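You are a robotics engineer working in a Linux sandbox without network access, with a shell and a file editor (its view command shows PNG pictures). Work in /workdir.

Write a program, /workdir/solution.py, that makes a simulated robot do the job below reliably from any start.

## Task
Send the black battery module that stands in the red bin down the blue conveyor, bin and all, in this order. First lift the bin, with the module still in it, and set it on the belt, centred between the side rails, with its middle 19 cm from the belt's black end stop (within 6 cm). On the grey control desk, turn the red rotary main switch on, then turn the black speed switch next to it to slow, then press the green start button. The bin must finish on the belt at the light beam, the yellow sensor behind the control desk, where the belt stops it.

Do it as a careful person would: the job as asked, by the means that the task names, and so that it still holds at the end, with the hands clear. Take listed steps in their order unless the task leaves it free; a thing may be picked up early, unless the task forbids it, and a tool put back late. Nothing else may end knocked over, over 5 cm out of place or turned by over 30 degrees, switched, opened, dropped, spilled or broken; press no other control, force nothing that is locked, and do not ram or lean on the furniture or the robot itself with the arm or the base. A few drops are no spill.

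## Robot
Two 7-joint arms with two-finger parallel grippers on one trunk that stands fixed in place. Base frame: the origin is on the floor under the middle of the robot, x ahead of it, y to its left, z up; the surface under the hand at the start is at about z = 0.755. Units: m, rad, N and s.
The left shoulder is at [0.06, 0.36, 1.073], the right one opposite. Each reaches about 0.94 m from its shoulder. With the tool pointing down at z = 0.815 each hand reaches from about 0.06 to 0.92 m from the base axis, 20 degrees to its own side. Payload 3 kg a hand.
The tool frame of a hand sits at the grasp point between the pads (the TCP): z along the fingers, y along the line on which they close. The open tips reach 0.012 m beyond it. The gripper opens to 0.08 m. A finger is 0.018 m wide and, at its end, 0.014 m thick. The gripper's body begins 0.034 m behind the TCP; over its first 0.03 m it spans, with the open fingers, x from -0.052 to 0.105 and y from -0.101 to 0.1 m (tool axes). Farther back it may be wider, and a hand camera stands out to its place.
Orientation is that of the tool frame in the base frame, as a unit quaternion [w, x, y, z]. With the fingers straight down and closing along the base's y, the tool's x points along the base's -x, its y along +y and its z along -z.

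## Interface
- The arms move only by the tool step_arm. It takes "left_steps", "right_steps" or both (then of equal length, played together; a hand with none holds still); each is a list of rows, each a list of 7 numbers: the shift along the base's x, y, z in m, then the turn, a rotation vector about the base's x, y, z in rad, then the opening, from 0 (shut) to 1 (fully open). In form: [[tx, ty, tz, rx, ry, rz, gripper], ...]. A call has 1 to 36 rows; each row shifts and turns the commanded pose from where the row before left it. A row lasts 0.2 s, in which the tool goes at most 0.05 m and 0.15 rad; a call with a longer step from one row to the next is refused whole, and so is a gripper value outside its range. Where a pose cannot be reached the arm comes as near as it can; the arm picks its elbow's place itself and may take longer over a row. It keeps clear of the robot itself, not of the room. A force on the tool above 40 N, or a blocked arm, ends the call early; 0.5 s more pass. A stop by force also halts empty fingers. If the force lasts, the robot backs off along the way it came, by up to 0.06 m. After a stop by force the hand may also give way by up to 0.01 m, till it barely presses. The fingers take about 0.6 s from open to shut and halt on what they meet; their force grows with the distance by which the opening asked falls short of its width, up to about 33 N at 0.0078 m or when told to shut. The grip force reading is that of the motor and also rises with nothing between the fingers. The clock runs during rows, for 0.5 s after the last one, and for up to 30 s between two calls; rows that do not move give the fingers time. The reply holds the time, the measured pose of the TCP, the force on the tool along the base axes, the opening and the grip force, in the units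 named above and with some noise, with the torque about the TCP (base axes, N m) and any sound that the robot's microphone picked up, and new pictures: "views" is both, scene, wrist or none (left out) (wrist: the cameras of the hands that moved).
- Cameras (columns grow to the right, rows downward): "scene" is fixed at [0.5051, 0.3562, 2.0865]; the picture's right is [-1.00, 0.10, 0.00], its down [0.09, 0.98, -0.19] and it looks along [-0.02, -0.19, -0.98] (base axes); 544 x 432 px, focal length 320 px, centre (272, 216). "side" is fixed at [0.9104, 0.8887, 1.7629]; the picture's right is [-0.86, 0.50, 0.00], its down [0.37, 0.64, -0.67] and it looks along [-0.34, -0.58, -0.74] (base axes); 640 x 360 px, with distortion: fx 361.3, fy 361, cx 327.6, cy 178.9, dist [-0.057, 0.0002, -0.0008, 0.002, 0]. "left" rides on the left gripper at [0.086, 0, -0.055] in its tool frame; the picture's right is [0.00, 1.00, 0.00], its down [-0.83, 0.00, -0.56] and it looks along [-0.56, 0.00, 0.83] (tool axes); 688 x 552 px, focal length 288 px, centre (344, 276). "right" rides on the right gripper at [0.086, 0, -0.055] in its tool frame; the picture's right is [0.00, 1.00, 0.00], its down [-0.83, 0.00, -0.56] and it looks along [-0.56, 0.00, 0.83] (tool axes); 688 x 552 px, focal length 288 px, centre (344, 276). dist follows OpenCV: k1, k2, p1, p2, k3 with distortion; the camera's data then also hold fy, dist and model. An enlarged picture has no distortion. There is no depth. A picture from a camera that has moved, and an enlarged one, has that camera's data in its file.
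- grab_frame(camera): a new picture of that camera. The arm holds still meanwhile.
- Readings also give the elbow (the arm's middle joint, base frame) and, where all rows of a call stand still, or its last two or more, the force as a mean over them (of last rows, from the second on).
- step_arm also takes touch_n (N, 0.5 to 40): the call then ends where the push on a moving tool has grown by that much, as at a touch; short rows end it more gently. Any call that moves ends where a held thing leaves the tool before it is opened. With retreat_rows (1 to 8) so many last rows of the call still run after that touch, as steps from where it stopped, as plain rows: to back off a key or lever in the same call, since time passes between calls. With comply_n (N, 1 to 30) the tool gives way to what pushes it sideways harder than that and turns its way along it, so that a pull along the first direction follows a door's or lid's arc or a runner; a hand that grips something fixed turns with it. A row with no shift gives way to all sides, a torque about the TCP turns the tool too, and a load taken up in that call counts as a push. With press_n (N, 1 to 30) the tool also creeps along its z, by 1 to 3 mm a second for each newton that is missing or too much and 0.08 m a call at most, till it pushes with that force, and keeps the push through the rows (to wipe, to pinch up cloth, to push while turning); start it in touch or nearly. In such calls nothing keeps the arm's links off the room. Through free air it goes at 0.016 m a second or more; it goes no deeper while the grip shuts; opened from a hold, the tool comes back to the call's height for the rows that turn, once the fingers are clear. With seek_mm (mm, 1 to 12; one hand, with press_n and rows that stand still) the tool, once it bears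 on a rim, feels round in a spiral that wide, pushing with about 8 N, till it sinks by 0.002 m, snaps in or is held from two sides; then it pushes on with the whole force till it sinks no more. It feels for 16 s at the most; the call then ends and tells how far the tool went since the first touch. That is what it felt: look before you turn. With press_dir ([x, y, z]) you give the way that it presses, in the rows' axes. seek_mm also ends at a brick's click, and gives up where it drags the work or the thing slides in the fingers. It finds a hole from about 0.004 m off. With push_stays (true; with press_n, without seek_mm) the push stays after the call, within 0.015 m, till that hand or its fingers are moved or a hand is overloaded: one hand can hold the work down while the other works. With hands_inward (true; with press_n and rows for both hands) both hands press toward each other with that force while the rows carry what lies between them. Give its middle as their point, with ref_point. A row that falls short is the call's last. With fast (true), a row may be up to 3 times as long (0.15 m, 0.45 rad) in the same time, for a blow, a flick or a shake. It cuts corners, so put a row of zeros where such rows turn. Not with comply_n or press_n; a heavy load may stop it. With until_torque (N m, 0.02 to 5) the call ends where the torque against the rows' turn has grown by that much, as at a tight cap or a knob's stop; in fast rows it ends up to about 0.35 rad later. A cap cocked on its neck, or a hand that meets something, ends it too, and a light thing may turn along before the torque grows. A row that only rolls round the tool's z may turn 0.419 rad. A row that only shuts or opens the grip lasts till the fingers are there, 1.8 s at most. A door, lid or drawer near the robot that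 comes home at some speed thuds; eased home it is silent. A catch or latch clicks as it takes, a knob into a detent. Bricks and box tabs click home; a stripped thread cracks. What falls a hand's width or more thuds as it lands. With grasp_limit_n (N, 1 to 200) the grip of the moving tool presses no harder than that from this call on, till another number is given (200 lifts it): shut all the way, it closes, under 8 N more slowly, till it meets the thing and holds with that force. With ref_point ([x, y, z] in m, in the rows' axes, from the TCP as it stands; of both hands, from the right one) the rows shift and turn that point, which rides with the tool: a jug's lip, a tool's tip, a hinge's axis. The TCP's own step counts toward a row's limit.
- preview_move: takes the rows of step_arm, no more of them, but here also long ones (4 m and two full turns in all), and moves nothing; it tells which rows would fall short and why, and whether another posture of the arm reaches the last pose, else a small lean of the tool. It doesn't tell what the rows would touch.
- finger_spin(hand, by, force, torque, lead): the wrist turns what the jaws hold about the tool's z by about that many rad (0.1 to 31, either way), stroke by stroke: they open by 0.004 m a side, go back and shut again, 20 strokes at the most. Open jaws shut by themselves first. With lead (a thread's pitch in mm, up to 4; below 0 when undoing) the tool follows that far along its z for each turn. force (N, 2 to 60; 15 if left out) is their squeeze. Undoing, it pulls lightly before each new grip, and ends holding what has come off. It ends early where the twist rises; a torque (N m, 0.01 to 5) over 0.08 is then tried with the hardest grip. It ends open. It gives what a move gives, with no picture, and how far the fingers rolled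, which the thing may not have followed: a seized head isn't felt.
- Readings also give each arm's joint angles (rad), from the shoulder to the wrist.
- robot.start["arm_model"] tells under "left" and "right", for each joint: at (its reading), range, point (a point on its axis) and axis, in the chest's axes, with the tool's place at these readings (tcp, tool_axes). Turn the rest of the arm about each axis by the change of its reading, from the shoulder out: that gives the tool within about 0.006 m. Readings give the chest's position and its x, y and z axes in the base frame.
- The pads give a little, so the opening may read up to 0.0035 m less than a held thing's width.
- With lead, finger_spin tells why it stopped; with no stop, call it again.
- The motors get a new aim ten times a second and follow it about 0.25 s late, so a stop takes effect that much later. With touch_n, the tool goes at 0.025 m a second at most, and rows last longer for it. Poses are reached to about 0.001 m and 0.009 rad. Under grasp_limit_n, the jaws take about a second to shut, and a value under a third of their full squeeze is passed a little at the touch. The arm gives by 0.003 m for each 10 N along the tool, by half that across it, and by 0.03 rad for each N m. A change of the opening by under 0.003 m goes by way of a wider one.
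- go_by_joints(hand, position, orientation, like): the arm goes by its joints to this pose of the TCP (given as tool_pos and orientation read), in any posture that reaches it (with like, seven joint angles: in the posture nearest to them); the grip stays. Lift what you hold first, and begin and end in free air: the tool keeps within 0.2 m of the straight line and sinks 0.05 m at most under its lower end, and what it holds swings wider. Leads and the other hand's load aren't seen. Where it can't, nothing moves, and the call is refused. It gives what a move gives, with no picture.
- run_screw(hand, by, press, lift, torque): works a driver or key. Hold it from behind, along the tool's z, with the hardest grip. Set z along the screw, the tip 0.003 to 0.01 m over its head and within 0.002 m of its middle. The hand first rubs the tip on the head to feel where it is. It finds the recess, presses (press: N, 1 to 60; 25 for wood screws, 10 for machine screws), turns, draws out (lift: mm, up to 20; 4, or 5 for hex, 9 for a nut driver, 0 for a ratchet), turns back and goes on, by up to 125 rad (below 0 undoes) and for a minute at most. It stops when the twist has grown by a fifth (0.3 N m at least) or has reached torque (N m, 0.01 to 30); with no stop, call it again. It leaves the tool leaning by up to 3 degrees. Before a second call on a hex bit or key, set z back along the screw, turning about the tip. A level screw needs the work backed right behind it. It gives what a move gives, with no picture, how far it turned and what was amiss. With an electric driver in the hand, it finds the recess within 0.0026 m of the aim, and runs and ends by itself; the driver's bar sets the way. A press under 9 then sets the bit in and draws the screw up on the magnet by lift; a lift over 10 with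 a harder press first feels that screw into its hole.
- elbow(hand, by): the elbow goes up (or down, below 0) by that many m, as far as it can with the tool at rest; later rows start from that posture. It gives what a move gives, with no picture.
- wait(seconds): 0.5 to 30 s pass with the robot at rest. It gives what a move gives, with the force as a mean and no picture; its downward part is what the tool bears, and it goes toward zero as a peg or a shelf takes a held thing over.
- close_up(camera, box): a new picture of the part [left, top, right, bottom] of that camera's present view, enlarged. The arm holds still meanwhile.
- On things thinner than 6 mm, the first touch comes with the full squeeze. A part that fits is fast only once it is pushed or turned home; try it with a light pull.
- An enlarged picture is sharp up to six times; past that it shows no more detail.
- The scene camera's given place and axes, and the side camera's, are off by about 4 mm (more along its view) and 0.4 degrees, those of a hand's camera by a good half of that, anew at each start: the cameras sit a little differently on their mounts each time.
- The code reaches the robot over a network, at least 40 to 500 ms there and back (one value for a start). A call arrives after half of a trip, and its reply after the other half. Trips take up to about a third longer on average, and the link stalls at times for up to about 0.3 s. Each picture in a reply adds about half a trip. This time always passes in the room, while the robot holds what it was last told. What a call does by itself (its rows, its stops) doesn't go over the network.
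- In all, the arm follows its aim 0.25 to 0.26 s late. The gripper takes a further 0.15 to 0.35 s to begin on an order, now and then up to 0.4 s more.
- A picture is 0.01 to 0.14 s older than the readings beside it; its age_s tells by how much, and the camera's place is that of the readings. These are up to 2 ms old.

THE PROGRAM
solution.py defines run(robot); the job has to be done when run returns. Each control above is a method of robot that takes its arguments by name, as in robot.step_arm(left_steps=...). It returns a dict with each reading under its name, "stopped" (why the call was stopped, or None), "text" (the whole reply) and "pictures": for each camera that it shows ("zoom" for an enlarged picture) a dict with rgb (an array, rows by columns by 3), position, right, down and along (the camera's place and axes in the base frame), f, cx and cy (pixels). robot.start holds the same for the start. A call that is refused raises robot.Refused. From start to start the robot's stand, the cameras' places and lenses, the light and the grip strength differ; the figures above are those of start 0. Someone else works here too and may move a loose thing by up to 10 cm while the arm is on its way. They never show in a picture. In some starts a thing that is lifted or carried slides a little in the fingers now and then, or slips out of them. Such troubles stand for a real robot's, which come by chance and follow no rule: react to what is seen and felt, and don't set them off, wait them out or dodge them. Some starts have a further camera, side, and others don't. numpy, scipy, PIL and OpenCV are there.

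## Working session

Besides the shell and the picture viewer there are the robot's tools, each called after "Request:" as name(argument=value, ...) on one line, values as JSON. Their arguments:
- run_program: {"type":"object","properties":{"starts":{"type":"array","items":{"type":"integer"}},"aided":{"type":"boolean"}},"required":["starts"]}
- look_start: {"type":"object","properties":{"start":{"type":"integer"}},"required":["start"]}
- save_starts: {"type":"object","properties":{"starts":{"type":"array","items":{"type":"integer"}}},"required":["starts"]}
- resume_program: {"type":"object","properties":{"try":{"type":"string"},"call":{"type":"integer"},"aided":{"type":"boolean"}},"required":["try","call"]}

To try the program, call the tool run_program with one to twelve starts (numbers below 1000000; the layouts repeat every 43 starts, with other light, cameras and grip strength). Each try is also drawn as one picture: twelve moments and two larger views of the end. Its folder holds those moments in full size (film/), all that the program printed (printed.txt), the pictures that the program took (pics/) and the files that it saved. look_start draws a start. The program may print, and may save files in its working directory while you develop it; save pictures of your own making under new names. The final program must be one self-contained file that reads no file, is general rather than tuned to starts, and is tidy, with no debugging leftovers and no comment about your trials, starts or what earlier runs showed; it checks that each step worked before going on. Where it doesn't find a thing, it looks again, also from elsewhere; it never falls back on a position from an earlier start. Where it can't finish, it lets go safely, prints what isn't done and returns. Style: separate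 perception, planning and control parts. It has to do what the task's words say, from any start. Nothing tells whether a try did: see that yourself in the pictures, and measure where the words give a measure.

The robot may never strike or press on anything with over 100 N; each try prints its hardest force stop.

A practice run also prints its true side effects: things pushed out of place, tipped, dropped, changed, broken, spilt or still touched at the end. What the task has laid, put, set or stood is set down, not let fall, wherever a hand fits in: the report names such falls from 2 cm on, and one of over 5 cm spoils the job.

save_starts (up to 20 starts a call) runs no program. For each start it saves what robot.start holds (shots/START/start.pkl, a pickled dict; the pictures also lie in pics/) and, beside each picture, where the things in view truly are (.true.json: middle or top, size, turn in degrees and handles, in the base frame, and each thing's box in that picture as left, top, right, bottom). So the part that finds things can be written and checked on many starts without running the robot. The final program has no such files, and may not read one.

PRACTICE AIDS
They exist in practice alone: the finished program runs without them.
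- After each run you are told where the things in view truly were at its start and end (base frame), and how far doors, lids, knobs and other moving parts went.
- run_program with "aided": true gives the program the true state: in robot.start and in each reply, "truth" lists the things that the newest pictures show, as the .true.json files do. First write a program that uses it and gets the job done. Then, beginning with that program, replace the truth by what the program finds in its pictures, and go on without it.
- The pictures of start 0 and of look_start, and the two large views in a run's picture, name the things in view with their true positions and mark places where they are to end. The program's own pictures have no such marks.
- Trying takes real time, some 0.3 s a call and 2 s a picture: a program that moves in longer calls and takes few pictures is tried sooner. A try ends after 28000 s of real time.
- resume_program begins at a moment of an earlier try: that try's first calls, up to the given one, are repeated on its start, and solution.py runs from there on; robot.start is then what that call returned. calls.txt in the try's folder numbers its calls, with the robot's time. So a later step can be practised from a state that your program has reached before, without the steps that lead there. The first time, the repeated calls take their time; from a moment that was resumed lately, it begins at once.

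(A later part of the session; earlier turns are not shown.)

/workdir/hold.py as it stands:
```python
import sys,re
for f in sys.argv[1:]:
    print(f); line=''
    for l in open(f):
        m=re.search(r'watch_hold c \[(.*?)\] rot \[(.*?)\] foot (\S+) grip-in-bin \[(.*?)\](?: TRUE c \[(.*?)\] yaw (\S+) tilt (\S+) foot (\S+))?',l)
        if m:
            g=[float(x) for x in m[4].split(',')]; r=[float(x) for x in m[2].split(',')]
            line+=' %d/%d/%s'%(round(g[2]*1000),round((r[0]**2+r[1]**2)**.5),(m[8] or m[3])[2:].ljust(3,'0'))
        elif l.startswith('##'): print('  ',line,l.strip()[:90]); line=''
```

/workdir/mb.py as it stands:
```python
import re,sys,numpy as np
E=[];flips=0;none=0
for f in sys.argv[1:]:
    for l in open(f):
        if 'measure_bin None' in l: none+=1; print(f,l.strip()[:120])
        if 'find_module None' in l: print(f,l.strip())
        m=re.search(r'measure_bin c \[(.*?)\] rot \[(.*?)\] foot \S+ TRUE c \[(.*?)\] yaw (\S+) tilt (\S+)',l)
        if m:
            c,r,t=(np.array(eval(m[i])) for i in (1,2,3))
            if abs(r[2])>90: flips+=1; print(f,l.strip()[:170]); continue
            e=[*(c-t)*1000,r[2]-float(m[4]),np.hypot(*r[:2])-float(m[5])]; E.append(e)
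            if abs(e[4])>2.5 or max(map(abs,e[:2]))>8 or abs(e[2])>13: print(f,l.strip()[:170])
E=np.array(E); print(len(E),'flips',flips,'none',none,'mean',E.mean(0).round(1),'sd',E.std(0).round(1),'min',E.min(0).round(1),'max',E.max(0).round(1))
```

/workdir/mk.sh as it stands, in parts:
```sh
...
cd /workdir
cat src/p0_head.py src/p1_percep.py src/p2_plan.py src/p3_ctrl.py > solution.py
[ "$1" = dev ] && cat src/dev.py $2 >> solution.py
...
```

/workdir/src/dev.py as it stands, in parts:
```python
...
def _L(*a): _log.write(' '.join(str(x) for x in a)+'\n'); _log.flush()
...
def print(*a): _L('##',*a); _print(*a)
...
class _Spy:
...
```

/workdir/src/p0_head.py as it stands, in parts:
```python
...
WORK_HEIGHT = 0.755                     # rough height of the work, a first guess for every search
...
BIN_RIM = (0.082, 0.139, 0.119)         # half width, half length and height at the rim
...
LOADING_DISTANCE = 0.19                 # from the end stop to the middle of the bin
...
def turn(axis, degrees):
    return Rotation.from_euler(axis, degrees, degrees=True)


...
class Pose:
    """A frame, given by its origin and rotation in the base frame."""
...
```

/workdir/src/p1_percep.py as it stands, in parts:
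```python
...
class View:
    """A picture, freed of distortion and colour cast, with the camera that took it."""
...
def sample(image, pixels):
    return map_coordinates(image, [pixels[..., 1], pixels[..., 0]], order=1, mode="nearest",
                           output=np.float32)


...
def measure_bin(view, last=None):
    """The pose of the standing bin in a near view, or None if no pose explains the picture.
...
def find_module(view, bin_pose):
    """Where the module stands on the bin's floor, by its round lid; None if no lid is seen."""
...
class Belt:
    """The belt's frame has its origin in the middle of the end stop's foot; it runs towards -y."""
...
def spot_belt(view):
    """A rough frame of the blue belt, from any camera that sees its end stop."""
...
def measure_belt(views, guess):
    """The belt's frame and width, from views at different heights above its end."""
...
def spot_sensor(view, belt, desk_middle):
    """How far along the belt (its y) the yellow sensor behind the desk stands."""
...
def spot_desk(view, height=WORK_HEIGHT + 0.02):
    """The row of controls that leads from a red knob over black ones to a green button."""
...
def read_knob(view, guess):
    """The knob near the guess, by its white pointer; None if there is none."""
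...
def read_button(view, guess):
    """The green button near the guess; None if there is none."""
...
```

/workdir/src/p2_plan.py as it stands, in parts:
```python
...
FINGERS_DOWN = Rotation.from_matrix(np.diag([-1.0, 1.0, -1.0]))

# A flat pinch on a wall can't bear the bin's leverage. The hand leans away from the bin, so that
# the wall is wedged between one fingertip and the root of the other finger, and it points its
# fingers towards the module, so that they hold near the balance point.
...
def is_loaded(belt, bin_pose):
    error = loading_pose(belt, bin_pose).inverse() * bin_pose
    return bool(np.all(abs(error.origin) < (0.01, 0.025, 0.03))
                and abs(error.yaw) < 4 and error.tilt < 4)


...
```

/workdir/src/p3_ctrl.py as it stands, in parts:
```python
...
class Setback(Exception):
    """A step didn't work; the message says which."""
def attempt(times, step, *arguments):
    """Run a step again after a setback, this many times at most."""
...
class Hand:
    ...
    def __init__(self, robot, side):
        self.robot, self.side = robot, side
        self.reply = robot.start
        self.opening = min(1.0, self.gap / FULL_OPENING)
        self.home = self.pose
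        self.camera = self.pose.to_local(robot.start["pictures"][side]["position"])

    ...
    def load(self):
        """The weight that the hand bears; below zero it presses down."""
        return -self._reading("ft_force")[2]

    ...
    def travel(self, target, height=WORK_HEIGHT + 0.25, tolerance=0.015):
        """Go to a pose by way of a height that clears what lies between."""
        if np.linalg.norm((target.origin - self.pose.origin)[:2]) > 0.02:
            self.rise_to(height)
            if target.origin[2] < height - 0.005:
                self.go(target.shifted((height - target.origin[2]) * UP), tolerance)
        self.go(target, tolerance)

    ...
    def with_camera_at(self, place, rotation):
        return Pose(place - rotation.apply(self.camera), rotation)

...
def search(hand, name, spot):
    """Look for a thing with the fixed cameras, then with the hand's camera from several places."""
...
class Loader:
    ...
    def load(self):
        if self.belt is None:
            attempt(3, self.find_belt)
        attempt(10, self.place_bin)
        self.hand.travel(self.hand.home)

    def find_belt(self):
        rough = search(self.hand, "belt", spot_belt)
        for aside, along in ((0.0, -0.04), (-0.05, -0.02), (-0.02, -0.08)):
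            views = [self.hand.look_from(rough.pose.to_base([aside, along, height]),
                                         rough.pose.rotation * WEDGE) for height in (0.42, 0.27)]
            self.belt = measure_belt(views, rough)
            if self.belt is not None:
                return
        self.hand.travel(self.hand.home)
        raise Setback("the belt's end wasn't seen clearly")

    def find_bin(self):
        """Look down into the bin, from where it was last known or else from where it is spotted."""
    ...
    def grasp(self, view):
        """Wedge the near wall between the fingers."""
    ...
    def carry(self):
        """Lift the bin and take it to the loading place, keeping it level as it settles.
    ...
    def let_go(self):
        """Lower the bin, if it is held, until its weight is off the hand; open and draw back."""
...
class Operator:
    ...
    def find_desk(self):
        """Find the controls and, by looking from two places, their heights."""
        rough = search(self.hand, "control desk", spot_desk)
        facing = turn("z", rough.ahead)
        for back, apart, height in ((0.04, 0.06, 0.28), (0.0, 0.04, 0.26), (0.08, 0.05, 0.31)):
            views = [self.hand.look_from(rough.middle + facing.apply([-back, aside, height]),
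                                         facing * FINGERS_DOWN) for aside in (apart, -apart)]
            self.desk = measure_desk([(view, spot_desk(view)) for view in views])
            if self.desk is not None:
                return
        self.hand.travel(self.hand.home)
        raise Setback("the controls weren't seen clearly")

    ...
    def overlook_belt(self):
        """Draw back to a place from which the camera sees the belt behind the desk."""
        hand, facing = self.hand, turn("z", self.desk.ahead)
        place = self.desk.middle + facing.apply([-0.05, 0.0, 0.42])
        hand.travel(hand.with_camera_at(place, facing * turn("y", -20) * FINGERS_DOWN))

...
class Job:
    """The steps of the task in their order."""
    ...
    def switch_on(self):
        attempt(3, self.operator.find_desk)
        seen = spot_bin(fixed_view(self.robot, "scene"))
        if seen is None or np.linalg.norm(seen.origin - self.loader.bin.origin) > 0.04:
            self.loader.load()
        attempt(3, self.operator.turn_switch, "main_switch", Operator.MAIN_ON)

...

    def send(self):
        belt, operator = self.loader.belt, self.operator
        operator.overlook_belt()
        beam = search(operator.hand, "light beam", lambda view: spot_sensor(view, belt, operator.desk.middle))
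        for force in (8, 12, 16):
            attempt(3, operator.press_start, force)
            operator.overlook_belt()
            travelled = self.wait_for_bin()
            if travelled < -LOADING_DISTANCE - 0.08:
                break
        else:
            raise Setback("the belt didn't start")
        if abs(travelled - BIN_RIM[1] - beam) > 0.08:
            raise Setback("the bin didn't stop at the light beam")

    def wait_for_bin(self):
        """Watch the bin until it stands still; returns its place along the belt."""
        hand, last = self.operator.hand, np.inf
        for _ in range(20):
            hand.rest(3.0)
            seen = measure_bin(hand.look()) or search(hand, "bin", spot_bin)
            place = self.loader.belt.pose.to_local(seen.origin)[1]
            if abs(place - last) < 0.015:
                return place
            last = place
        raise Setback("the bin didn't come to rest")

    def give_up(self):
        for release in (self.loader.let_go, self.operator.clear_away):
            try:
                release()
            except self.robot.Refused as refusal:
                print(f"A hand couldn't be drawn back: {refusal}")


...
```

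```bash
cd /workdir; python - <<'E'
s=open('src/p3_ctrl.py').read()
s=s.replace("        self.home = self.pose\n","")
s=s.replace('''        self.hand.travel(self.hand.home)
        raise Setback("the belt's end''','''        raise Setback("the belt's end''')
s=s.replace('''        self.hand.travel(self.hand.home)
        raise Setback("the controls''','''        raise Setback("the controls''')
s=s.replace("        self.hand.travel(self.hand.home)\n","        self.hand.travel(LEFT_HAND_REST, tolerance=0.12)\n")
s=s.replace("attempt(3, self.find_belt)","attempt(2, self.find_belt)").replace("attempt(3, self.operator.find_desk)","attempt(2, self.operator.find_desk)")
old=s[s.index("    def send(self)"):s.index("    def wait_for_bin")]
s=s.replace(old,'''    def send(self):
        belt, operator = self.loader.belt, self.operator
        for force in (8, 12, 16):
            attempt(3, operator.press_start, force)
            operator.overlook_belt()
            place = self.wait_for_bin()
            if place < -LOADING_DISTANCE - 0.08:
                break
        else:
            raise Setback("the belt didn't start")
        beam = search(operator.hand, "yellow sensor",
                      lambda view: spot_sensor(view, belt, operator.desk.middle))
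        if abs(place - BIN_RIM[1] - beam) > 0.08:
            raise Setback("the bin didn't stop at the light beam")

''')
s=s.replace('''        place = self.desk.middle + facing.apply([-0.05, 0.0, 0.42])
        hand.travel(hand.with_camera_at(place, facing * turn("y", -20) * FINGERS_DOWN))''','''        place = self.desk.middle + facing.apply([-0.05, 0.0, 0.42])
        hand.travel(hand.with_camera_at(place, facing * turn("y", -20) * FINGERS_DOWN), tolerance=0.12)''')
open('src/p3_ctrl.py','w').write(s)
s=open('src/p2_plan.py').read()
s=s.replace("and abs(error.yaw) < 4 and error.tilt < 4)","and abs(error.yaw) < 4 and error.tilt < 5)")
s=s.replace('''
# A flat pinch''','''LEFT_HAND_REST = Pose(np.array([0.42, 0.42, WORK_HEIGHT + 0.33]), FINGERS_DOWN)

# A flat pinch''')
open('src/p2_plan.py','w').write(s)
E
cat > mkinj2.py <<'E'
import sys,pickle
cases=dict(a.split('=') for a in sys.argv[1:])
m={tuple(round(float(x),3) for x in pickle.load(open(f'shots/{k}/start.pkl','rb'))['left_tool_pos']):[float(x) for x in v.split(',')] for k,v in cases.items()}
open('src/inj2.py','w').write('''
_CASES=%r
def run(robot):
    global plan_carry
    robot=_Spy(robot); job=Job(robot); L=job.loader
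    p=np.array(robot.start['left_tool_pos']); dx,dy,yaw=_CASES[min(_CASES,key=lambda k:np.linalg.norm(p-k))]
    L.find_belt(); view=L.find_bin(); old=L.bin; real=plan_carry
    plan_carry=lambda belt,b:[Pose(old.origin*[1,1,0]+[dx*k/3,dy*k/3,b.origin[2]+0.02],turn('z',yaw*k/3)) for k in range(4)]
    try:
        L.grasp(view); L.carry()
    except Setback as e: print('setup:',e)
    L.let_go(); L.hand.travel(LEFT_HAND_REST); plan_carry=real; L.bin=old
    _L('## MOVED')
    try:
        for n,f in job.steps[:1 if yaw else 4]: f()
        print('done')
    except Setback as e: print('FAILED',e); job.give_up()
'''%m)
E
python mkinj2.py 31=0,0.1,0 30=0,-0.1,10 29=-0.09,0.03,-25 34=0.1,0,30 37=-0.06,0.08,25 33=0.07,-0.07,-30; ./mk.sh dev src/inj2.py
cat > fuzz.py <<'E'
exec(open('src/p0_head.py').read()+open('src/p1_percep.py').read()+open('src/p2_plan.py').read())
import geo,glob,random,warnings
warnings.simplefilter('error')
random.seed(1); rng=np.random.default_rng(1)
fs=glob.glob('runs/01[678]*/pics/*.png'); n=0
for f in random.sample(fs,60):
    p=geo.load(f)
    if n%15==0: p['rgb']=np.zeros_like(p['rgb'])+(n*4)
    v=View(p); n+=1
    g=Pose(np.array([rng.uniform(0,1),rng.uniform(-1,1),0.77]),turn('z',rng.uniform(-180,180)))
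    b=Belt(g,0.115)
    for name,fn in dict(mb=lambda:measure_bin(v,g),fm=lambda:find_module(v,g),sb=lambda:spot_belt(v),ms=lambda:measure_belt([v,v],b),ss=lambda:spot_sensor(v,b,np.array([.5,-.4,.78])),sd=lambda:spot_desk(v),rk=lambda:read_knob(v,g.origin),rb=lambda:read_button(v,g.origin)).items():
        try: r=fn()
        except Exception as e: print(f,name,repr(e)[:100]); continue
        if name in('rk','rb','fm','ms') and r is not None: print(f,name,'false?',r)
E
python fuzz.py 2>&1 | cut -c1-200 | tail -30
```

```text
  File "/workdir/geo.py", line 4, in load
    p=json.load(open(f[:-4]+'.json')); p={k:(np.array(v) if isinstance(v,list) else v) for k,v in p.items()}; p['rgb']=cv2.imread(f)[:,:,::-1].copy(); return p
ResourceWarning: unclosed file <_io.TextIOWrapper name='runs/018_start19/pics/010_left.json' mode='r' encoding='UTF-8'>
Exception ignored in: <_io.FileIO name='runs/017_start7/pics/152_right.json' mode='rb' closefd=True>
Traceback (most recent call last):
  File "/workdir/geo.py", line 4, in load
    p=json.load(open(f[:-4]+'.json')); p={k:(np.array(v) if isinstance(v,list) else v) for k,v in p.items()}; p['rgb']=cv2.imread(f)[:,:,::-1].copy(); return p
ResourceWarning: unclosed file <_io.TextIOWrapper name='runs/017_start7/pics/152_right.json' mode='r' encoding='UTF-8'>
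runs/016_start11/pics/164_right.png rk false? Reading(centre=array([ 0.95714945, -0.3698371 ,  0.77      ]), pointer=10.0)
runs/018_start28/pics/032_left.png rk false? Reading(centre=array([ 0.82820259, -0.18560173,  0.77      ]), pointer=-90.0)
runs/016_start10/pics/113_scene.png rk false? Reading(centre=array([ 0.45049789, -0.72041661,  0.77      ]), pointer=-107.0)
runs/016_start13/pics/103_scene.png rk false? Reading(centre=array([ 0.27740876, -0.03411805,  0.77      ]), pointer=-155.0)
runs/018_start24/pics/010_left.png fm false? [-0.03   0.044]
runs/018_start24/pics/010_left.png rk false? Reading(centre=array([0.95915719, 0.43757988, 0.77      ]), pointer=-77.0)
runs/018_start19/pics/029_left.png rk false? Reading(centre=array([ 0.52006859, -0.76476878,  0.77      ]), pointer=-72.0)
runs/018_start24/pics/088_left.png rk false? Reading(centre=array([0.76868311, 0.2375066 , 0.77      ]), pointer=-94.0)
runs/016_start9/pics/100_right.png rk false? Reading(centre=array([ 0.59994102, -0.4728051 ,  0.77      ]), pointer=140.0)
runs/017_start14/pics/023_left.png rk false? Reading(centre=array([0.8732835 , 0.75057419, 0.77      ]), pointer=11.0)
runs/018_start28/pics/006_scene.png rk false? Reading(centre=array([ 0.26204839, -0.97781634,  0.77      ]), pointer=93.0)
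runs/016_start13/pics/143_right.png rk false? Reading(centre=array([0.71329394, 0.30573202, 0.77      ]), pointer=69.0)
runs/017_start14/pics/016_left.png rk false? Reading(centre=array([0.86332051, 0.26777024, 0.77      ]), pointer=-132.0)
runs/016_start8/pics/132_right.png fm false? [-0.033  0.016]
runs/016_start8/pics/132_right.png rk false? Reading(centre=array([ 0.70339357, -0.74965358,  0.77      ]), pointer=111.0)
runs/016_start8/pics/000_scene.png rk false? Reading(centre=array([ 0.35300726, -0.10670738,  0.77      ]), pointer=-48.0)
runs/018_start21/pics/092_left.png rk false? Reading(centre=array([ 0.47744923, -0.56833801,  0.77      ]), pointer=-131.0)
runs/018_start22/pics/028_left.png rk false? Reading(centre=array([ 0.95396774, -0.20822755,  0.77      ]), pointer=-108.0)
runs/018_start19/pics/024_left.png rk false? Reading(centre=array([ 0.84599837, -0.74257933,  0.77      ]), pointer=81.0)
runs/018_start22/pics/000_right.png rk false? Reading(centre=array([ 0.84372799, -0.2193509 ,  0.77      ]), pointer=153.0)
runs/018_start22/pics/000_scene.png rk false? Reading(centre=array([0.35028693, 0.28352718, 0.77      ]), pointer=-60.0)
runs/018_start19/pics/010_left.png rk false? Reading(centre=array([3.72992933e-01, 6.05900389e-04, 7.70000000e-01]), pointer=138.0)
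```

Request:
run_program(starts=[31,30,29,34,37,33], aided=true)

```text
start 31: the program ran to its end; ended at 245 s after 148 calls; force stops 0; side effects: none; picture: runs/019_start31/film.png
truly, at the start (base frame, m): reject bin middle [0.58, 0.7, 0.831], turned 0.0 degrees; conveyor loading spot top [0.835, 0.28, 0.76], turned -90.0 degrees; bench main switch middle [0.505, -0.44, 0.769], turned to -45.0 degrees (shut -45.0, open 45.0); belt speed switch middle [0.505, -0.37, 0.769], turned to 45.0 degrees (shut -45.0, open 45.0); belt start button middle [0.505, -0.16, 0.765], slid to -0.0 (shut 0.0, open 0.004); conveyor light beam top [0.835, -0.32, 0.76], turned -90.0 degrees; bench emergency stop middle [0.6, -0.42, 0.789], slid to 0.0 (shut 0.0, open 0.008); battery module middle [0.58, 0.77, 0.855], turned -90.0 degrees; belt direction switch middle [0.505, -0.295, 0.769], turned to 45.0 degrees (shut -45.0, open 45.0); belt stop button middle [0.505, -0.22, 0.765], slid to -0.0 (shut 0.0, open 0.004)
truly, at the end (base frame, m): reject bin middle [0.834, -0.256, 0.82], turned 1.0 degrees; conveyor loading spot top [0.835, 0.28, 0.76], turned -90.0 degrees; bench main switch middle [0.505, -0.44, 0.769], turned to 45.0 degrees (shut -45.0, open 45.0); belt speed switch middle [0.505, -0.37, 0.769], turned to -45.0 degrees (shut -45.0, open 45.0); belt start button middle [0.505, -0.16, 0.765], slid to -0.0 (shut 0.0, open 0.004); conveyor light beam top [0.835, -0.32, 0.76], turned -90.0 degrees; bench emergency stop middle [0.6, -0.42, 0.789], slid to 0.0 (shut 0.0, open 0.008); belt direction switch middle [0.505, -0.295, 0.769], turned to 45.0 degrees (shut -45.0, open 45.0); belt stop button middle [0.505, -0.22, 0.765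], slid to -0.0 (shut 0.0, open 0.004); rag middle [0.62, 0.36, 0.708], its own corners [[0.557, 0.424, 0.706], [0.556, 0.418, 0.708], [0.56, 0.418, 0.709], [0.563, 0.422, 0.711]], 27% lying open; battery module middle [0.832, -0.186, 0.844], turned -89.0 degrees
truly, parts that move: bench main switch turns from -45 (shut) to 45 (open) degrees: -45 at the start, -45 to 45 on the way, 45 at the end; belt speed switch turns from -45 (shut) to 45 (open) degrees: 45 at the start, -45 to 45 on the way, -45 at the end; belt start button slides from 0 (shut) to 4 (open) mm: -0 at the start, -0 to 3 on the way, -0 at the end; bench emergency stop slides from 0 (shut) to 8 (open) mm: 0 at the start, 0 to 0 on the way, 0 at the end; belt direction switch turns from -45 (shut) to 45 (open) degrees: 45 at the start, 45 to 45 on the way, 45 at the end; belt stop button slides from 0 (shut) to 4 (open) mm: -0 at the start, -0 to -0 on the way, -0 at the end; charger switch turns from -45 (shut) to 45 (open) degrees: -45 at the start, -45 to -45 on the way, -45 at the end; test button slides from 0 (shut) to 4 (open) mm: -0 at the start, -0 to -0 on the way, -0 at the end
done

start 30: the program ran to its end; ended at 177 s after 112 calls; force stops 0; side effects: none; picture: runs/019_start30/film.png
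truly, at the start (base frame, m): reject bin middle [0.58, 0.6, 0.831], turned 0.0 degrees; conveyor loading spot top [0.835, 0.18, 0.76], turned -90.0 degrees; bench main switch middle [0.505, -0.54, 0.769], turned to -45.0 degrees (shut -45.0, open 45.0); belt speed switch middle [0.505, -0.47, 0.769], turned to 45.0 degrees (shut -45.0, open 45.0); belt start button middle [0.505, -0.26, 0.765], slid to -0.0 (shut 0.0, open 0.004); conveyor light beam top [0.835, -0.42, 0.76], turned -90.0 degrees; belt direction switch middle [0.505, -0.395, 0.769], turned to 45.0 degrees (shut -45.0, open 45.0); belt stop button middle [0.505, -0.32, 0.765], slid to -0.0 (shut 0.0, open 0.004); battery module middle [0.58, 0.67, 0.855], turned -90.0 degrees; bench emergency stop middle [0.6, -0.52, 0.789], slid to 0.0 (shut 0.0, open 0.008); small wooden pallet middle [0.65, 0.65, 0.738], turned -90.0 degrees
truly, at the end (base frame, m): reject bin middle [0.835, 0.188, 0.82], turned 1.0 degrees; conveyor loading spot top [0.835, 0.18, 0.76], turned -90.0 degrees; bench main switch middle [0.505, -0.54, 0.769], turned to -45.0 degrees (shut -45.0, open 45.0); belt speed switch middle [0.505, -0.47, 0.769], turned to 45.0 degrees (shut -45.0, open 45.0); belt start button middle [0.505, -0.26, 0.765], slid to -0.0 (shut 0.0, open 0.004); conveyor light beam top [0.835, -0.42, 0.76], turned -90.0 degrees; belt direction switch middle [0.505, -0.395, 0.769], turned to 45.0 degrees (shut -45.0, open 45.0); belt stop button middle [0.505, -0.32, 0.765], slid to -0.0 (shut 0.0, open 0.004); bench emergency stop middle [0.6, -0.52, 0.789], slid to 0.0 (shut 0.0, open 0.008)
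truly, parts that move: bench main switch turns from -45 (shut) to 45 (open) degrees: -45 at the start, -45 to -45 on the way, -45 at the end; belt speed switch turns from -45 (shut) to 45 (open) degrees: 45 at the start, 45 to 45 on the way, 45 at the end; belt start button slides from 0 (shut) to 4 (open) mm: -0 at the start, -0 to -0 on the way, -0 at the end; belt direction switch turns from -45 (shut) to 45 (open) degrees: 45 at the start, 45 to 45 on the way, 45 at the end; belt stop button slides from 0 (shut) to 4 (open) mm: -0 at the start, -0 to -0 on the way, -0 at the end; bench emergency stop slides from 0 (shut) to 8 (open) mm: 0 at the start, 0 to 0 on the way, 0 at the end; charger switch turns from -45 (shut) to 45 (open) degrees: -45 at the start, -45 to -45 on the way, -45 at the end; test button slides from 0 (shut) to 4 (open) mm: -0 at the start, -0 to -0 on the way, -0 at the end
Trying again: the bin slid in the fingers.
done

start 29: the program ran to its end; ended at 134 s after 99 calls; force stops 0; side effects: none; picture: runs/019_start29/film.png
truly, at the start (base frame, m): reject bin middle [0.58, 0.65, 0.831], turned 0.0 degrees; conveyor loading spot top [0.835, 0.23, 0.76], turned -90.0 degrees; bench main switch middle [0.505, -0.49, 0.769], turned to -45.0 degrees (shut -45.0, open 45.0); belt speed switch middle [0.505, -0.42, 0.769], turned to 45.0 degrees (shut -45.0, open 45.0); belt start button middle [0.505, -0.21, 0.765], slid to -0.0 (shut 0.0, open 0.004); conveyor light beam top [0.835, -0.37, 0.76], turned -90.0 degrees; bench emergency stop middle [0.6, -0.47, 0.789], slid to 0.0 (shut 0.0, open 0.008); belt direction switch middle [0.505, -0.345, 0.769], turned to 45.0 degrees (shut -45.0, open 45.0);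 test button middle [0.525, -0.05, 0.75], slid to -0.0 (shut 0.0, open 0.004); belt stop button middle [0.505, -0.27, 0.765], slid to -0.0 (shut 0.0, open 0.004)
truly, at the end (base frame, m): reject bin middle [0.834, 0.236, 0.82], turned 1.0 degrees; conveyor loading spot top [0.835, 0.23, 0.76], turned -90.0 degrees; bench main switch middle [0.505, -0.49, 0.769], turned to -45.0 degrees (shut -45.0, open 45.0); belt speed switch middle [0.505, -0.42, 0.769], turned to 45.0 degrees (shut -45.0, open 45.0); belt start button middle [0.505, -0.21, 0.765], slid to -0.0 (shut 0.0, open 0.004); conveyor light beam top [0.835, -0.37, 0.76], turned -90.0 degrees; bench emergency stop middle [0.6, -0.47, 0.789], slid to 0.0 (shut 0.0, open 0.008); belt direction switch middle [0.505, -0.345, 0.769], turned to 45.0 degrees (shut -45.0, open 45.0); belt stop button middle [0.505, -0.27, 0.765], slid to -0.0 (shut 0.0, open 0.004); rag middle [0.62, 0.31, 0.708], its own corners [[0.557, 0.374, 0.706], [0.556, 0.368, 0.708], [0.56, 0.368, 0.709], [0.563, 0.372, 0.711]], 27% lying open
truly, parts that move: bench main switch turns from -45 (shut) to 45 (open) degrees: -45 at the start, -45 to -45 on the way, -45 at the end; belt speed switch turns from -45 (shut) to 45 (open) degrees: 45 at the start, 45 to 45 on the way, 45 at the end; belt start button slides from 0 (shut) to 4 (open) mm: -0 at the start, -0 to -0 on the way, -0 at the end; bench emergency stop slides from 0 (shut) to 8 (open) mm: 0 at the start, 0 to 0 on the way, 0 at the end; belt direction switch turns from -45 (shut) to 45 (open) degrees: 45 at the start, 45 to 45 on the way, 45 at the end; test button slides from 0 (shut) to 4 (open) mm: -0 at the start, -0 to -0 on the way, -0 at the end; belt stop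 button slides from 0 (shut) to 4 (open) mm: -0 at the start, -0 to -0 on the way, -0 at the end; charger switch turns from -45 (shut) to 45 (open) degrees: -45 at the start, -45 to -45 on the way, -45 at the end
done

start 34: the program ran to its end; ended at 138 s after 91 calls; force stops 0; side effects: none; picture: runs/019_start34/film.png
truly, at the start (base frame, m): reject bin middle [0.58, 0.65, 0.831], turned 0.0 degrees; conveyor loading spot top [0.835, 0.23, 0.76], turned -90.0 degrees; bench main switch middle [0.505, -0.49, 0.769], turned to -45.0 degrees (shut -45.0, open 45.0); belt speed switch middle [0.505, -0.42, 0.769], turned to 45.0 degrees (shut -45.0, open 45.0); belt start button middle [0.505, -0.21, 0.765], slid to -0.0 (shut 0.0, open 0.004); conveyor light beam top [0.835, -0.37, 0.76], turned -90.0 degrees; test button middle [0.525, -0.05, 0.75], slid to -0.0 (shut 0.0, open 0.004); bench emergency stop middle [0.6, -0.47, 0.789], slid to 0.0 (shut 0.0, open 0.008); belt direction switch middle [0.505, -0.345, 0.769], turned to 45.0 degrees (shut -45.0, open 45.0); belt stop button middle [0.505, -0.27, 0.765], slid to -0.0 (shut 0.0, open 0.004); rag middle [0.62, 0.31, 0.708], its own corners [[0.557, 0.374, 0.706], [0.556, 0.368, 0.708], [0.56, 0.368, 0.709], [0.563, 0.372, 0.711]], 27% lying open
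truly, at the end (base frame, m): reject bin middle [0.832, 0.235, 0.82], turned 0.0 degrees; conveyor loading spot top [0.835, 0.23, 0.76], turned -90.0 degrees; bench main switch middle [0.505, -0.49, 0.769], turned to -45.0 degrees (shut -45.0, open 45.0); belt speed switch middle [0.505, -0.42, 0.769], turned to 45.0 degrees (shut -45.0, open 45.0); belt start button middle [0.505, -0.21, 0.765], slid to -0.0 (shut 0.0, open 0.004); conveyor light beam top [0.835, -0.37, 0.76], turned -90.0 degrees; bench emergency stop middle [0.6, -0.47, 0.789], slid to 0.0 (shut 0.0, open 0.008); belt direction switch middle [0.505, -0.345, 0.769], turned to 45.0 degrees (shut -45.0, open 45.0); belt stop button middle [0.505, -0.27, 0.765], slid to -0.0 (shut 0.0, open 0.004); rag middle [0.62, 0.31, 0.708], its own corners [[0.557, 0.374, 0.706], [0.556, 0.368, 0.708], [0.56, 0.368, 0.709], [0.563, 0.372, 0.711]], 27% lying open
truly, parts that move: bench main switch turns from -45 (shut) to 45 (open) degrees: -45 at the start, -45 to -45 on the way, -45 at the end; belt speed switch turns from -45 (shut) to 45 (open) degrees: 45 at the start, 45 to 45 on the way, 45 at the end; belt start button slides from 0 (shut) to 4 (open) mm: -0 at the start, -0 to -0 on the way, -0 at the end; test button slides from 0 (shut) to 4 (open) mm: -0 at the start, -0 to -0 on the way, -0 at the end; bench emergency stop slides from 0 (shut) to 8 (open) mm: 0 at the start, 0 to 0 on the way, 0 at the end; belt direction switch turns from -45 (shut) to 45 (open) degrees: 45 at the start, 45 to 45 on the way, 45 at the end; belt stop button slides from 0 (shut) to 4 (open) mm: -0 at the start, -0 to -0 on the way, -0 at the end; charger switch turns from -45 (shut) to 45 (open) degrees: -45 at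 the start, -45 to -45 on the way, -45 at the end
done

start 37: the program ran to its end; ended at 172 s after 99 calls; force stops 0; side effects: none; picture: runs/019_start37/film.png
truly, at the start (base frame, m): reject bin middle [0.58, 0.65, 0.831], turned 0.0 degrees; conveyor loading spot top [0.835, 0.23, 0.76], turned -90.0 degrees; bench main switch middle [0.505, -0.49, 0.769], turned to -45.0 degrees (shut -45.0, open 45.0); belt speed switch middle [0.505, -0.42, 0.769], turned to 45.0 degrees (shut -45.0, open 45.0); belt start button middle [0.505, -0.21, 0.765], slid to -0.0 (shut 0.0, open 0.004); conveyor light beam top [0.835, -0.37, 0.76], turned -90.0 degrees; battery module middle [0.58, 0.72, 0.855], turned -90.0 degrees; bench emergency stop middle [0.6, -0.47, 0.789], slid to 0.0 (shut 0.0, open 0.008); belt direction switch middle [0.505, -0.345, 0.769], turned to 45.0 degrees (shut -45.0, open 45.0); belt stop button middle [0.505, -0.27, 0.765], slid to -0.0 (shut 0.0, open 0.004); small wooden pallet middle [0.65, 0.7, 0.738], turned -90.0 degrees; rag middle [0.62, 0.31, 0.708], its own corners [[0.557, 0.374, 0.706], [0.556, 0.368, 0.708], [0.56, 0.368, 0.709], [0.563, 0.372, 0.711]], 27% lying open
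truly, at the end (base frame, m): reject bin middle [0.832, 0.235, 0.82], turned 1.0 degrees; conveyor loading spot top [0.835, 0.23, 0.76], turned -90.0 degrees; bench main switch middle [0.505, -0.49, 0.769], turned to -45.0 degrees (shut -45.0, open 45.0); belt speed switch middle [0.505, -0.42, 0.769], turned to 45.0 degrees (shut -45.0, open 45.0); belt start button middle [0.505, -0.21, 0.765], slid to -0.0 (shut 0.0, open 0.004); conveyor light beam top [0.835, -0.37, 0.76], turned -90.0 degrees; bench emergency stop middle [0.6, -0.47, 0.789], slid to 0.0 (shut 0.0, open 0.008); belt direction switch middle [0.505, -0.345, 0.769], turned to 45.0 degrees (shut -45.0, open 45.0); belt stop button middle [0.505, -0.27, 0.765], slid to -0.0 (shut 0.0, open 0.004); rag middle [0.62, 0.31, 0.708], its own corners [[0.557, 0.374, 0.706], [0.556, 0.368, 0.708], [0.56, 0.368, 0.709], [0.563, 0.372, 0.711]], 27% lying open
truly, parts that move: bench main switch turns from -45 (shut) to 45 (open) degrees: -45 at the start, -45 to -45 on the way, -45 at the end; belt speed switch turns from -45 (shut) to 45 (open) degrees: 45 at the start, 45 to 45 on the way, 45 at the end; belt start button slides from 0 (shut) to 4 (open) mm: -0 at the start, -0 to -0 on the way, -0 at the end; bench emergency stop slides from 0 (shut) to 8 (open) mm: 0 at the start, 0 to 0 on the way, 0 at the end; belt direction switch turns from -45 (shut) to 45 (open) degrees: 45 at the start, 45 to 45 on the way, 45 at the end; belt stop button slides from 0 (shut) to 4 (open) mm: -0 at the start, -0 to -0 on the way, -0 at the end; test button slides from 0 (shut) to 4 (open) mm: -0 at the start, -0 to -0 on the way, -0 at the end; sprung contact pin slides from 0 (shut) to 3 (open) mm: -0 at the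 start, -0 to -0 on the way, -0 at the end
done

start 33: the program ran to its end; ended at 149 s after 92 calls; force stops 0; side effects: none; picture: runs/019_start33/film.png
truly, at the start (base frame, m): reject bin middle [0.58, 0.7, 0.831], turned 0.0 degrees; conveyor loading spot top [0.835, 0.28, 0.76], turned -90.0 degrees; bench main switch middle [0.505, -0.44, 0.769], turned to -45.0 degrees (shut -45.0, open 45.0); belt speed switch middle [0.505, -0.37, 0.769], turned to 45.0 degrees (shut -45.0, open 45.0); belt start button middle [0.505, -0.16, 0.765], slid to -0.0 (shut 0.0, open 0.004); conveyor light beam top [0.835, -0.32, 0.76], turned -90.0 degrees; bench emergency stop middle [0.6, -0.42, 0.789], slid to 0.0 (shut 0.0, open 0.008); belt direction switch middle [0.505, -0.295, 0.769], turned to 45.0 degrees (shut -45.0, open 45.0); belt stop button middle [0.505, -0.22, 0.765], slid to -0.0 (shut 0.0, open 0.004); test button middle [0.525, 0.0, 0.75], slid to -0.0 (shut 0.0, open 0.004)
truly, at the end (base frame, m): reject bin middle [0.835, 0.289, 0.82], turned 0.0 degrees; conveyor loading spot top [0.835, 0.28, 0.76], turned -90.0 degrees; bench main switch middle [0.505, -0.44, 0.769], turned to -45.0 degrees (shut -45.0, open 45.0); belt speed switch middle [0.505, -0.37, 0.769], turned to 45.0 degrees (shut -45.0, open 45.0); belt start button middle [0.505, -0.16, 0.765], slid to -0.0 (shut 0.0, open 0.004); conveyor light beam top [0.835, -0.32, 0.76], turned -90.0 degrees; bench emergency stop middle [0.6, -0.42, 0.789], slid to 0.0 (shut 0.0, open 0.008); belt direction switch middle [0.505, -0.295, 0.769], turned to 45.0 degrees (shut -45.0, open 45.0); belt stop button middle [0.505, -0.22, 0.765], slid to -0.0 (shut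 0.0, open 0.004); rag middle [0.62, 0.36, 0.708], its own corners [[0.557, 0.424, 0.706], [0.556, 0.418, 0.708], [0.56, 0.418, 0.709], [0.563, 0.422, 0.711]], 27% lying open
truly, parts that move: bench main switch turns from -45 (shut) to 45 (open) degrees: -45 at the start, -45 to -45 on the way, -45 at the end; belt speed switch turns from -45 (shut) to 45 (open) degrees: 45 at the start, 45 to 45 on the way, 45 at the end; belt start button slides from 0 (shut) to 4 (open) mm: -0 at the start, -0 to -0 on the way, -0 at the end; bench emergency stop slides from 0 (shut) to 8 (open) mm: 0 at the start, 0 to 0 on the way, 0 at the end; belt direction switch turns from -45 (shut) to 45 (open) degrees: 45 at the start, 45 to 45 on the way, 45 at the end; belt stop button slides from 0 (shut) to 4 (open) mm: -0 at the start, -0 to -0 on the way, -0 at the end; test button slides from 0 (shut) to 4 (open) mm: -0 at the start, -0 to -0 on the way, -0 at the end
done
```

```bash
cd /workdir; sed -i "s/warnings.simplefilter('error')/warnings.simplefilter('error',RuntimeWarning)/" fuzz.py; python fuzz.py 2>&1 | grep -v "false?" | cut -c1-200 | tail; python mb.py runs/019*/log.txt | cut -c1-200; python hold.py runs/019*/log.txt; grep -B12 "## Trying" runs/019_start30/log.txt | grep -v -e " pic " -e agree | cut -c1-200; grep -h -e measure_desk -e spot_sensor runs/019_start31/log.txt
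```

```text
runs/019_start37/log.txt = measure_bin c [0.8303, 0.2355, 0.8338] rot [0.0, 0.0, 0.9] foot 0.774 TRUE c [0.832, 0.235, 0.82] yaw 1.0 tilt 0 foot 0.76 mod [0.831, 0.306, 0.844]
53 flips 0 none 0 mean [-0.2  1.   4.6  0.1  0.1] sd [1.8 2.5 4.  0.3 0.3] min [-3.4 -5.4 -0.6 -0.4  0. ] max [ 2.7  7.1 13.8  0.8  1.2]
runs/019_start29/log.txt
    84/2/771 84/3/788 84/1/789 84/1/789 84/0/789 84/0/787 ## MOVED
    84/2/765 84/4/783 84/0/791 84/1/791 84/1/787 85/1/793 84/1/790 84/1/790 82/0/791 83/0/789 83/0/811 84/1/809 83/1/808 84/0/807 84/0/804 84/0/803 85/1/806 85/1/805 87/0/802 86/1/772 86/0/774 ## done
runs/019_start30/log.txt
    88/1/771 88/3/789 88/1/790 89/0/788 89/1/790 88/0/789 ## MOVED
    88/1/771 110/1/786 110/2/806 ## Trying again: the bin slid in the fingers.
    88/1/771 89/3/807 89/1/809 90/1/803 89/1/803 89/1/797 89/0/791 89/1/806 89/1/809 90/1/808 90/0/807 90/2/802 91/0/804 90/1/804 88/0/803 90/1/798 92/1/772 93/0/773 ## done
runs/019_start31/log.txt
    86/1/771 87/3/789 86/1/789 86/0/788 87/0/788 86/1/792 ## MOVED
    87/2/771 86/3/789 86/2/792 86/0/789 86/0/789 87/0/789 87/1/787 85/0/789 87/1/789 86/0/808 87/0/808 87/0/810 86/0/807 87/0/804 87/0/802 86/0/805 88/1/804 90/1/804 89/1/774 89/0/772 ## done
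runs/019_start33/log.txt
    88/2/771 88/3/787 88/0/789 89/0/791 89/1/792 88/1/789 ## MOVED
    88/1/771 88/2/809 89/0/810 89/1/802 88/0/798 87/1/791 88/1/808 88/0/810 89/0/809 89/0/808 88/0/804 88/0/806 88/0/804 90/1/805 90/1/803 90/1/772 91/1/775 ## done
runs/019_start34/log.txt
    87/1/771 88/1/788 87/0/789 87/0/784 88/1/793 89/1/789 ## MOVED
    88/1/771 88/1/790 88/0/790 89/0/789 88/1/788 88/0/790 88/0/806 89/0/806 89/0/808 88/0/805 88/0/801 89/0/803 90/0/804 90/1/803 91/0/804 91/1/774 91/0/773 ## done
runs/019_start37/log.txt
    82/2/771 82/3/788 84/1/782 83/1/791 84/0/790 84/0/791 ## MOVED
    83/2/768 83/3/788 83/0/790 83/1/790 82/3/787 82/0/786 82/1/787 83/1/790 81/1/789 82/1/790 81/1/805 82/0/805 82/0/803 82/1/800 82/0/799 84/2/800 83/0/800 83/2/799 86/1/799 85/1/770 85/0/771 ## done
   = watch_hold c [0.5828, 0.5009, 0.8473] rot [0.2, -1.4, 8.6] foot 0.785 grip-in-bin [-0.0861, 0.0246, 0.1096] TRUE c [0.581, 0.499, 0.848] yaw 9.0 tilt 1 foot 0.786 mod [0.569, 0.568, 0.872]
51 step l t 79.8 p [0.4902, 0.5078, 0.9166] F [-1.0, -0.5, -9.5] M [-0.23, 0.75, 0.06] gap 0.0099 38.3  
   = watch_hold c [0.5809, 0.4984, 0.8702] rot [-0.7, -2.2, 9.6] foot 0.805 grip-in-bin [-0.0861, 0.0237, 0.11] TRUE c [0.58, 0.496, 0.871] yaw 10.0 tilt 2 foot 0.806 mod [0.566, 0.565, 0.894]
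53 wait l t 81.3 p [0.4904, 0.5082, 0.9164] F [-0.5, 0.1, -10.1] M [-0.33, 0.8, 0.03] gap 0.0099 37.4 {'seconds': 0.5} 
54 step l t 84.4 p [0.4901, 0.5081, 0.8795] F [-0.9, -0.3, 0.7] M [0.07, 0.76, 0.0] gap 0.0095 38.0 {'touch_n': 8.1} stopped in row 12 (left hand): the force on the tool changed by as much as was aske
55 wait l t 85.6 p [0.4902, 0.5081, 0.8796] F [-0.6, 1.8, 3.4] M [0.2, 0.86, 0.11] gap 0.0094 37.5 {'seconds': 0.5} 
56 step l t 88.4 p [0.49, 0.5083, 0.8797] F [-0.9, -0.2, -0.5] M [-0.02, -0.02, -0.01] gap 0.0484 0.3  
57 step l t 90.7 p [0.4922, 0.5079, 1.0046] F [-0.4, -0.2, 0.1] M [-0.01, 0.0, 0.02] gap 0.0484 0.1  
## Trying again: the bin slid in the fingers.
   = measure_desk [[0.5025, -0.4387, 0.7853], [0.502, -0.3687, 0.7852], [0.5022, -0.1592, 0.7665]]
   = spot_sensor -0.8658831334673462
```

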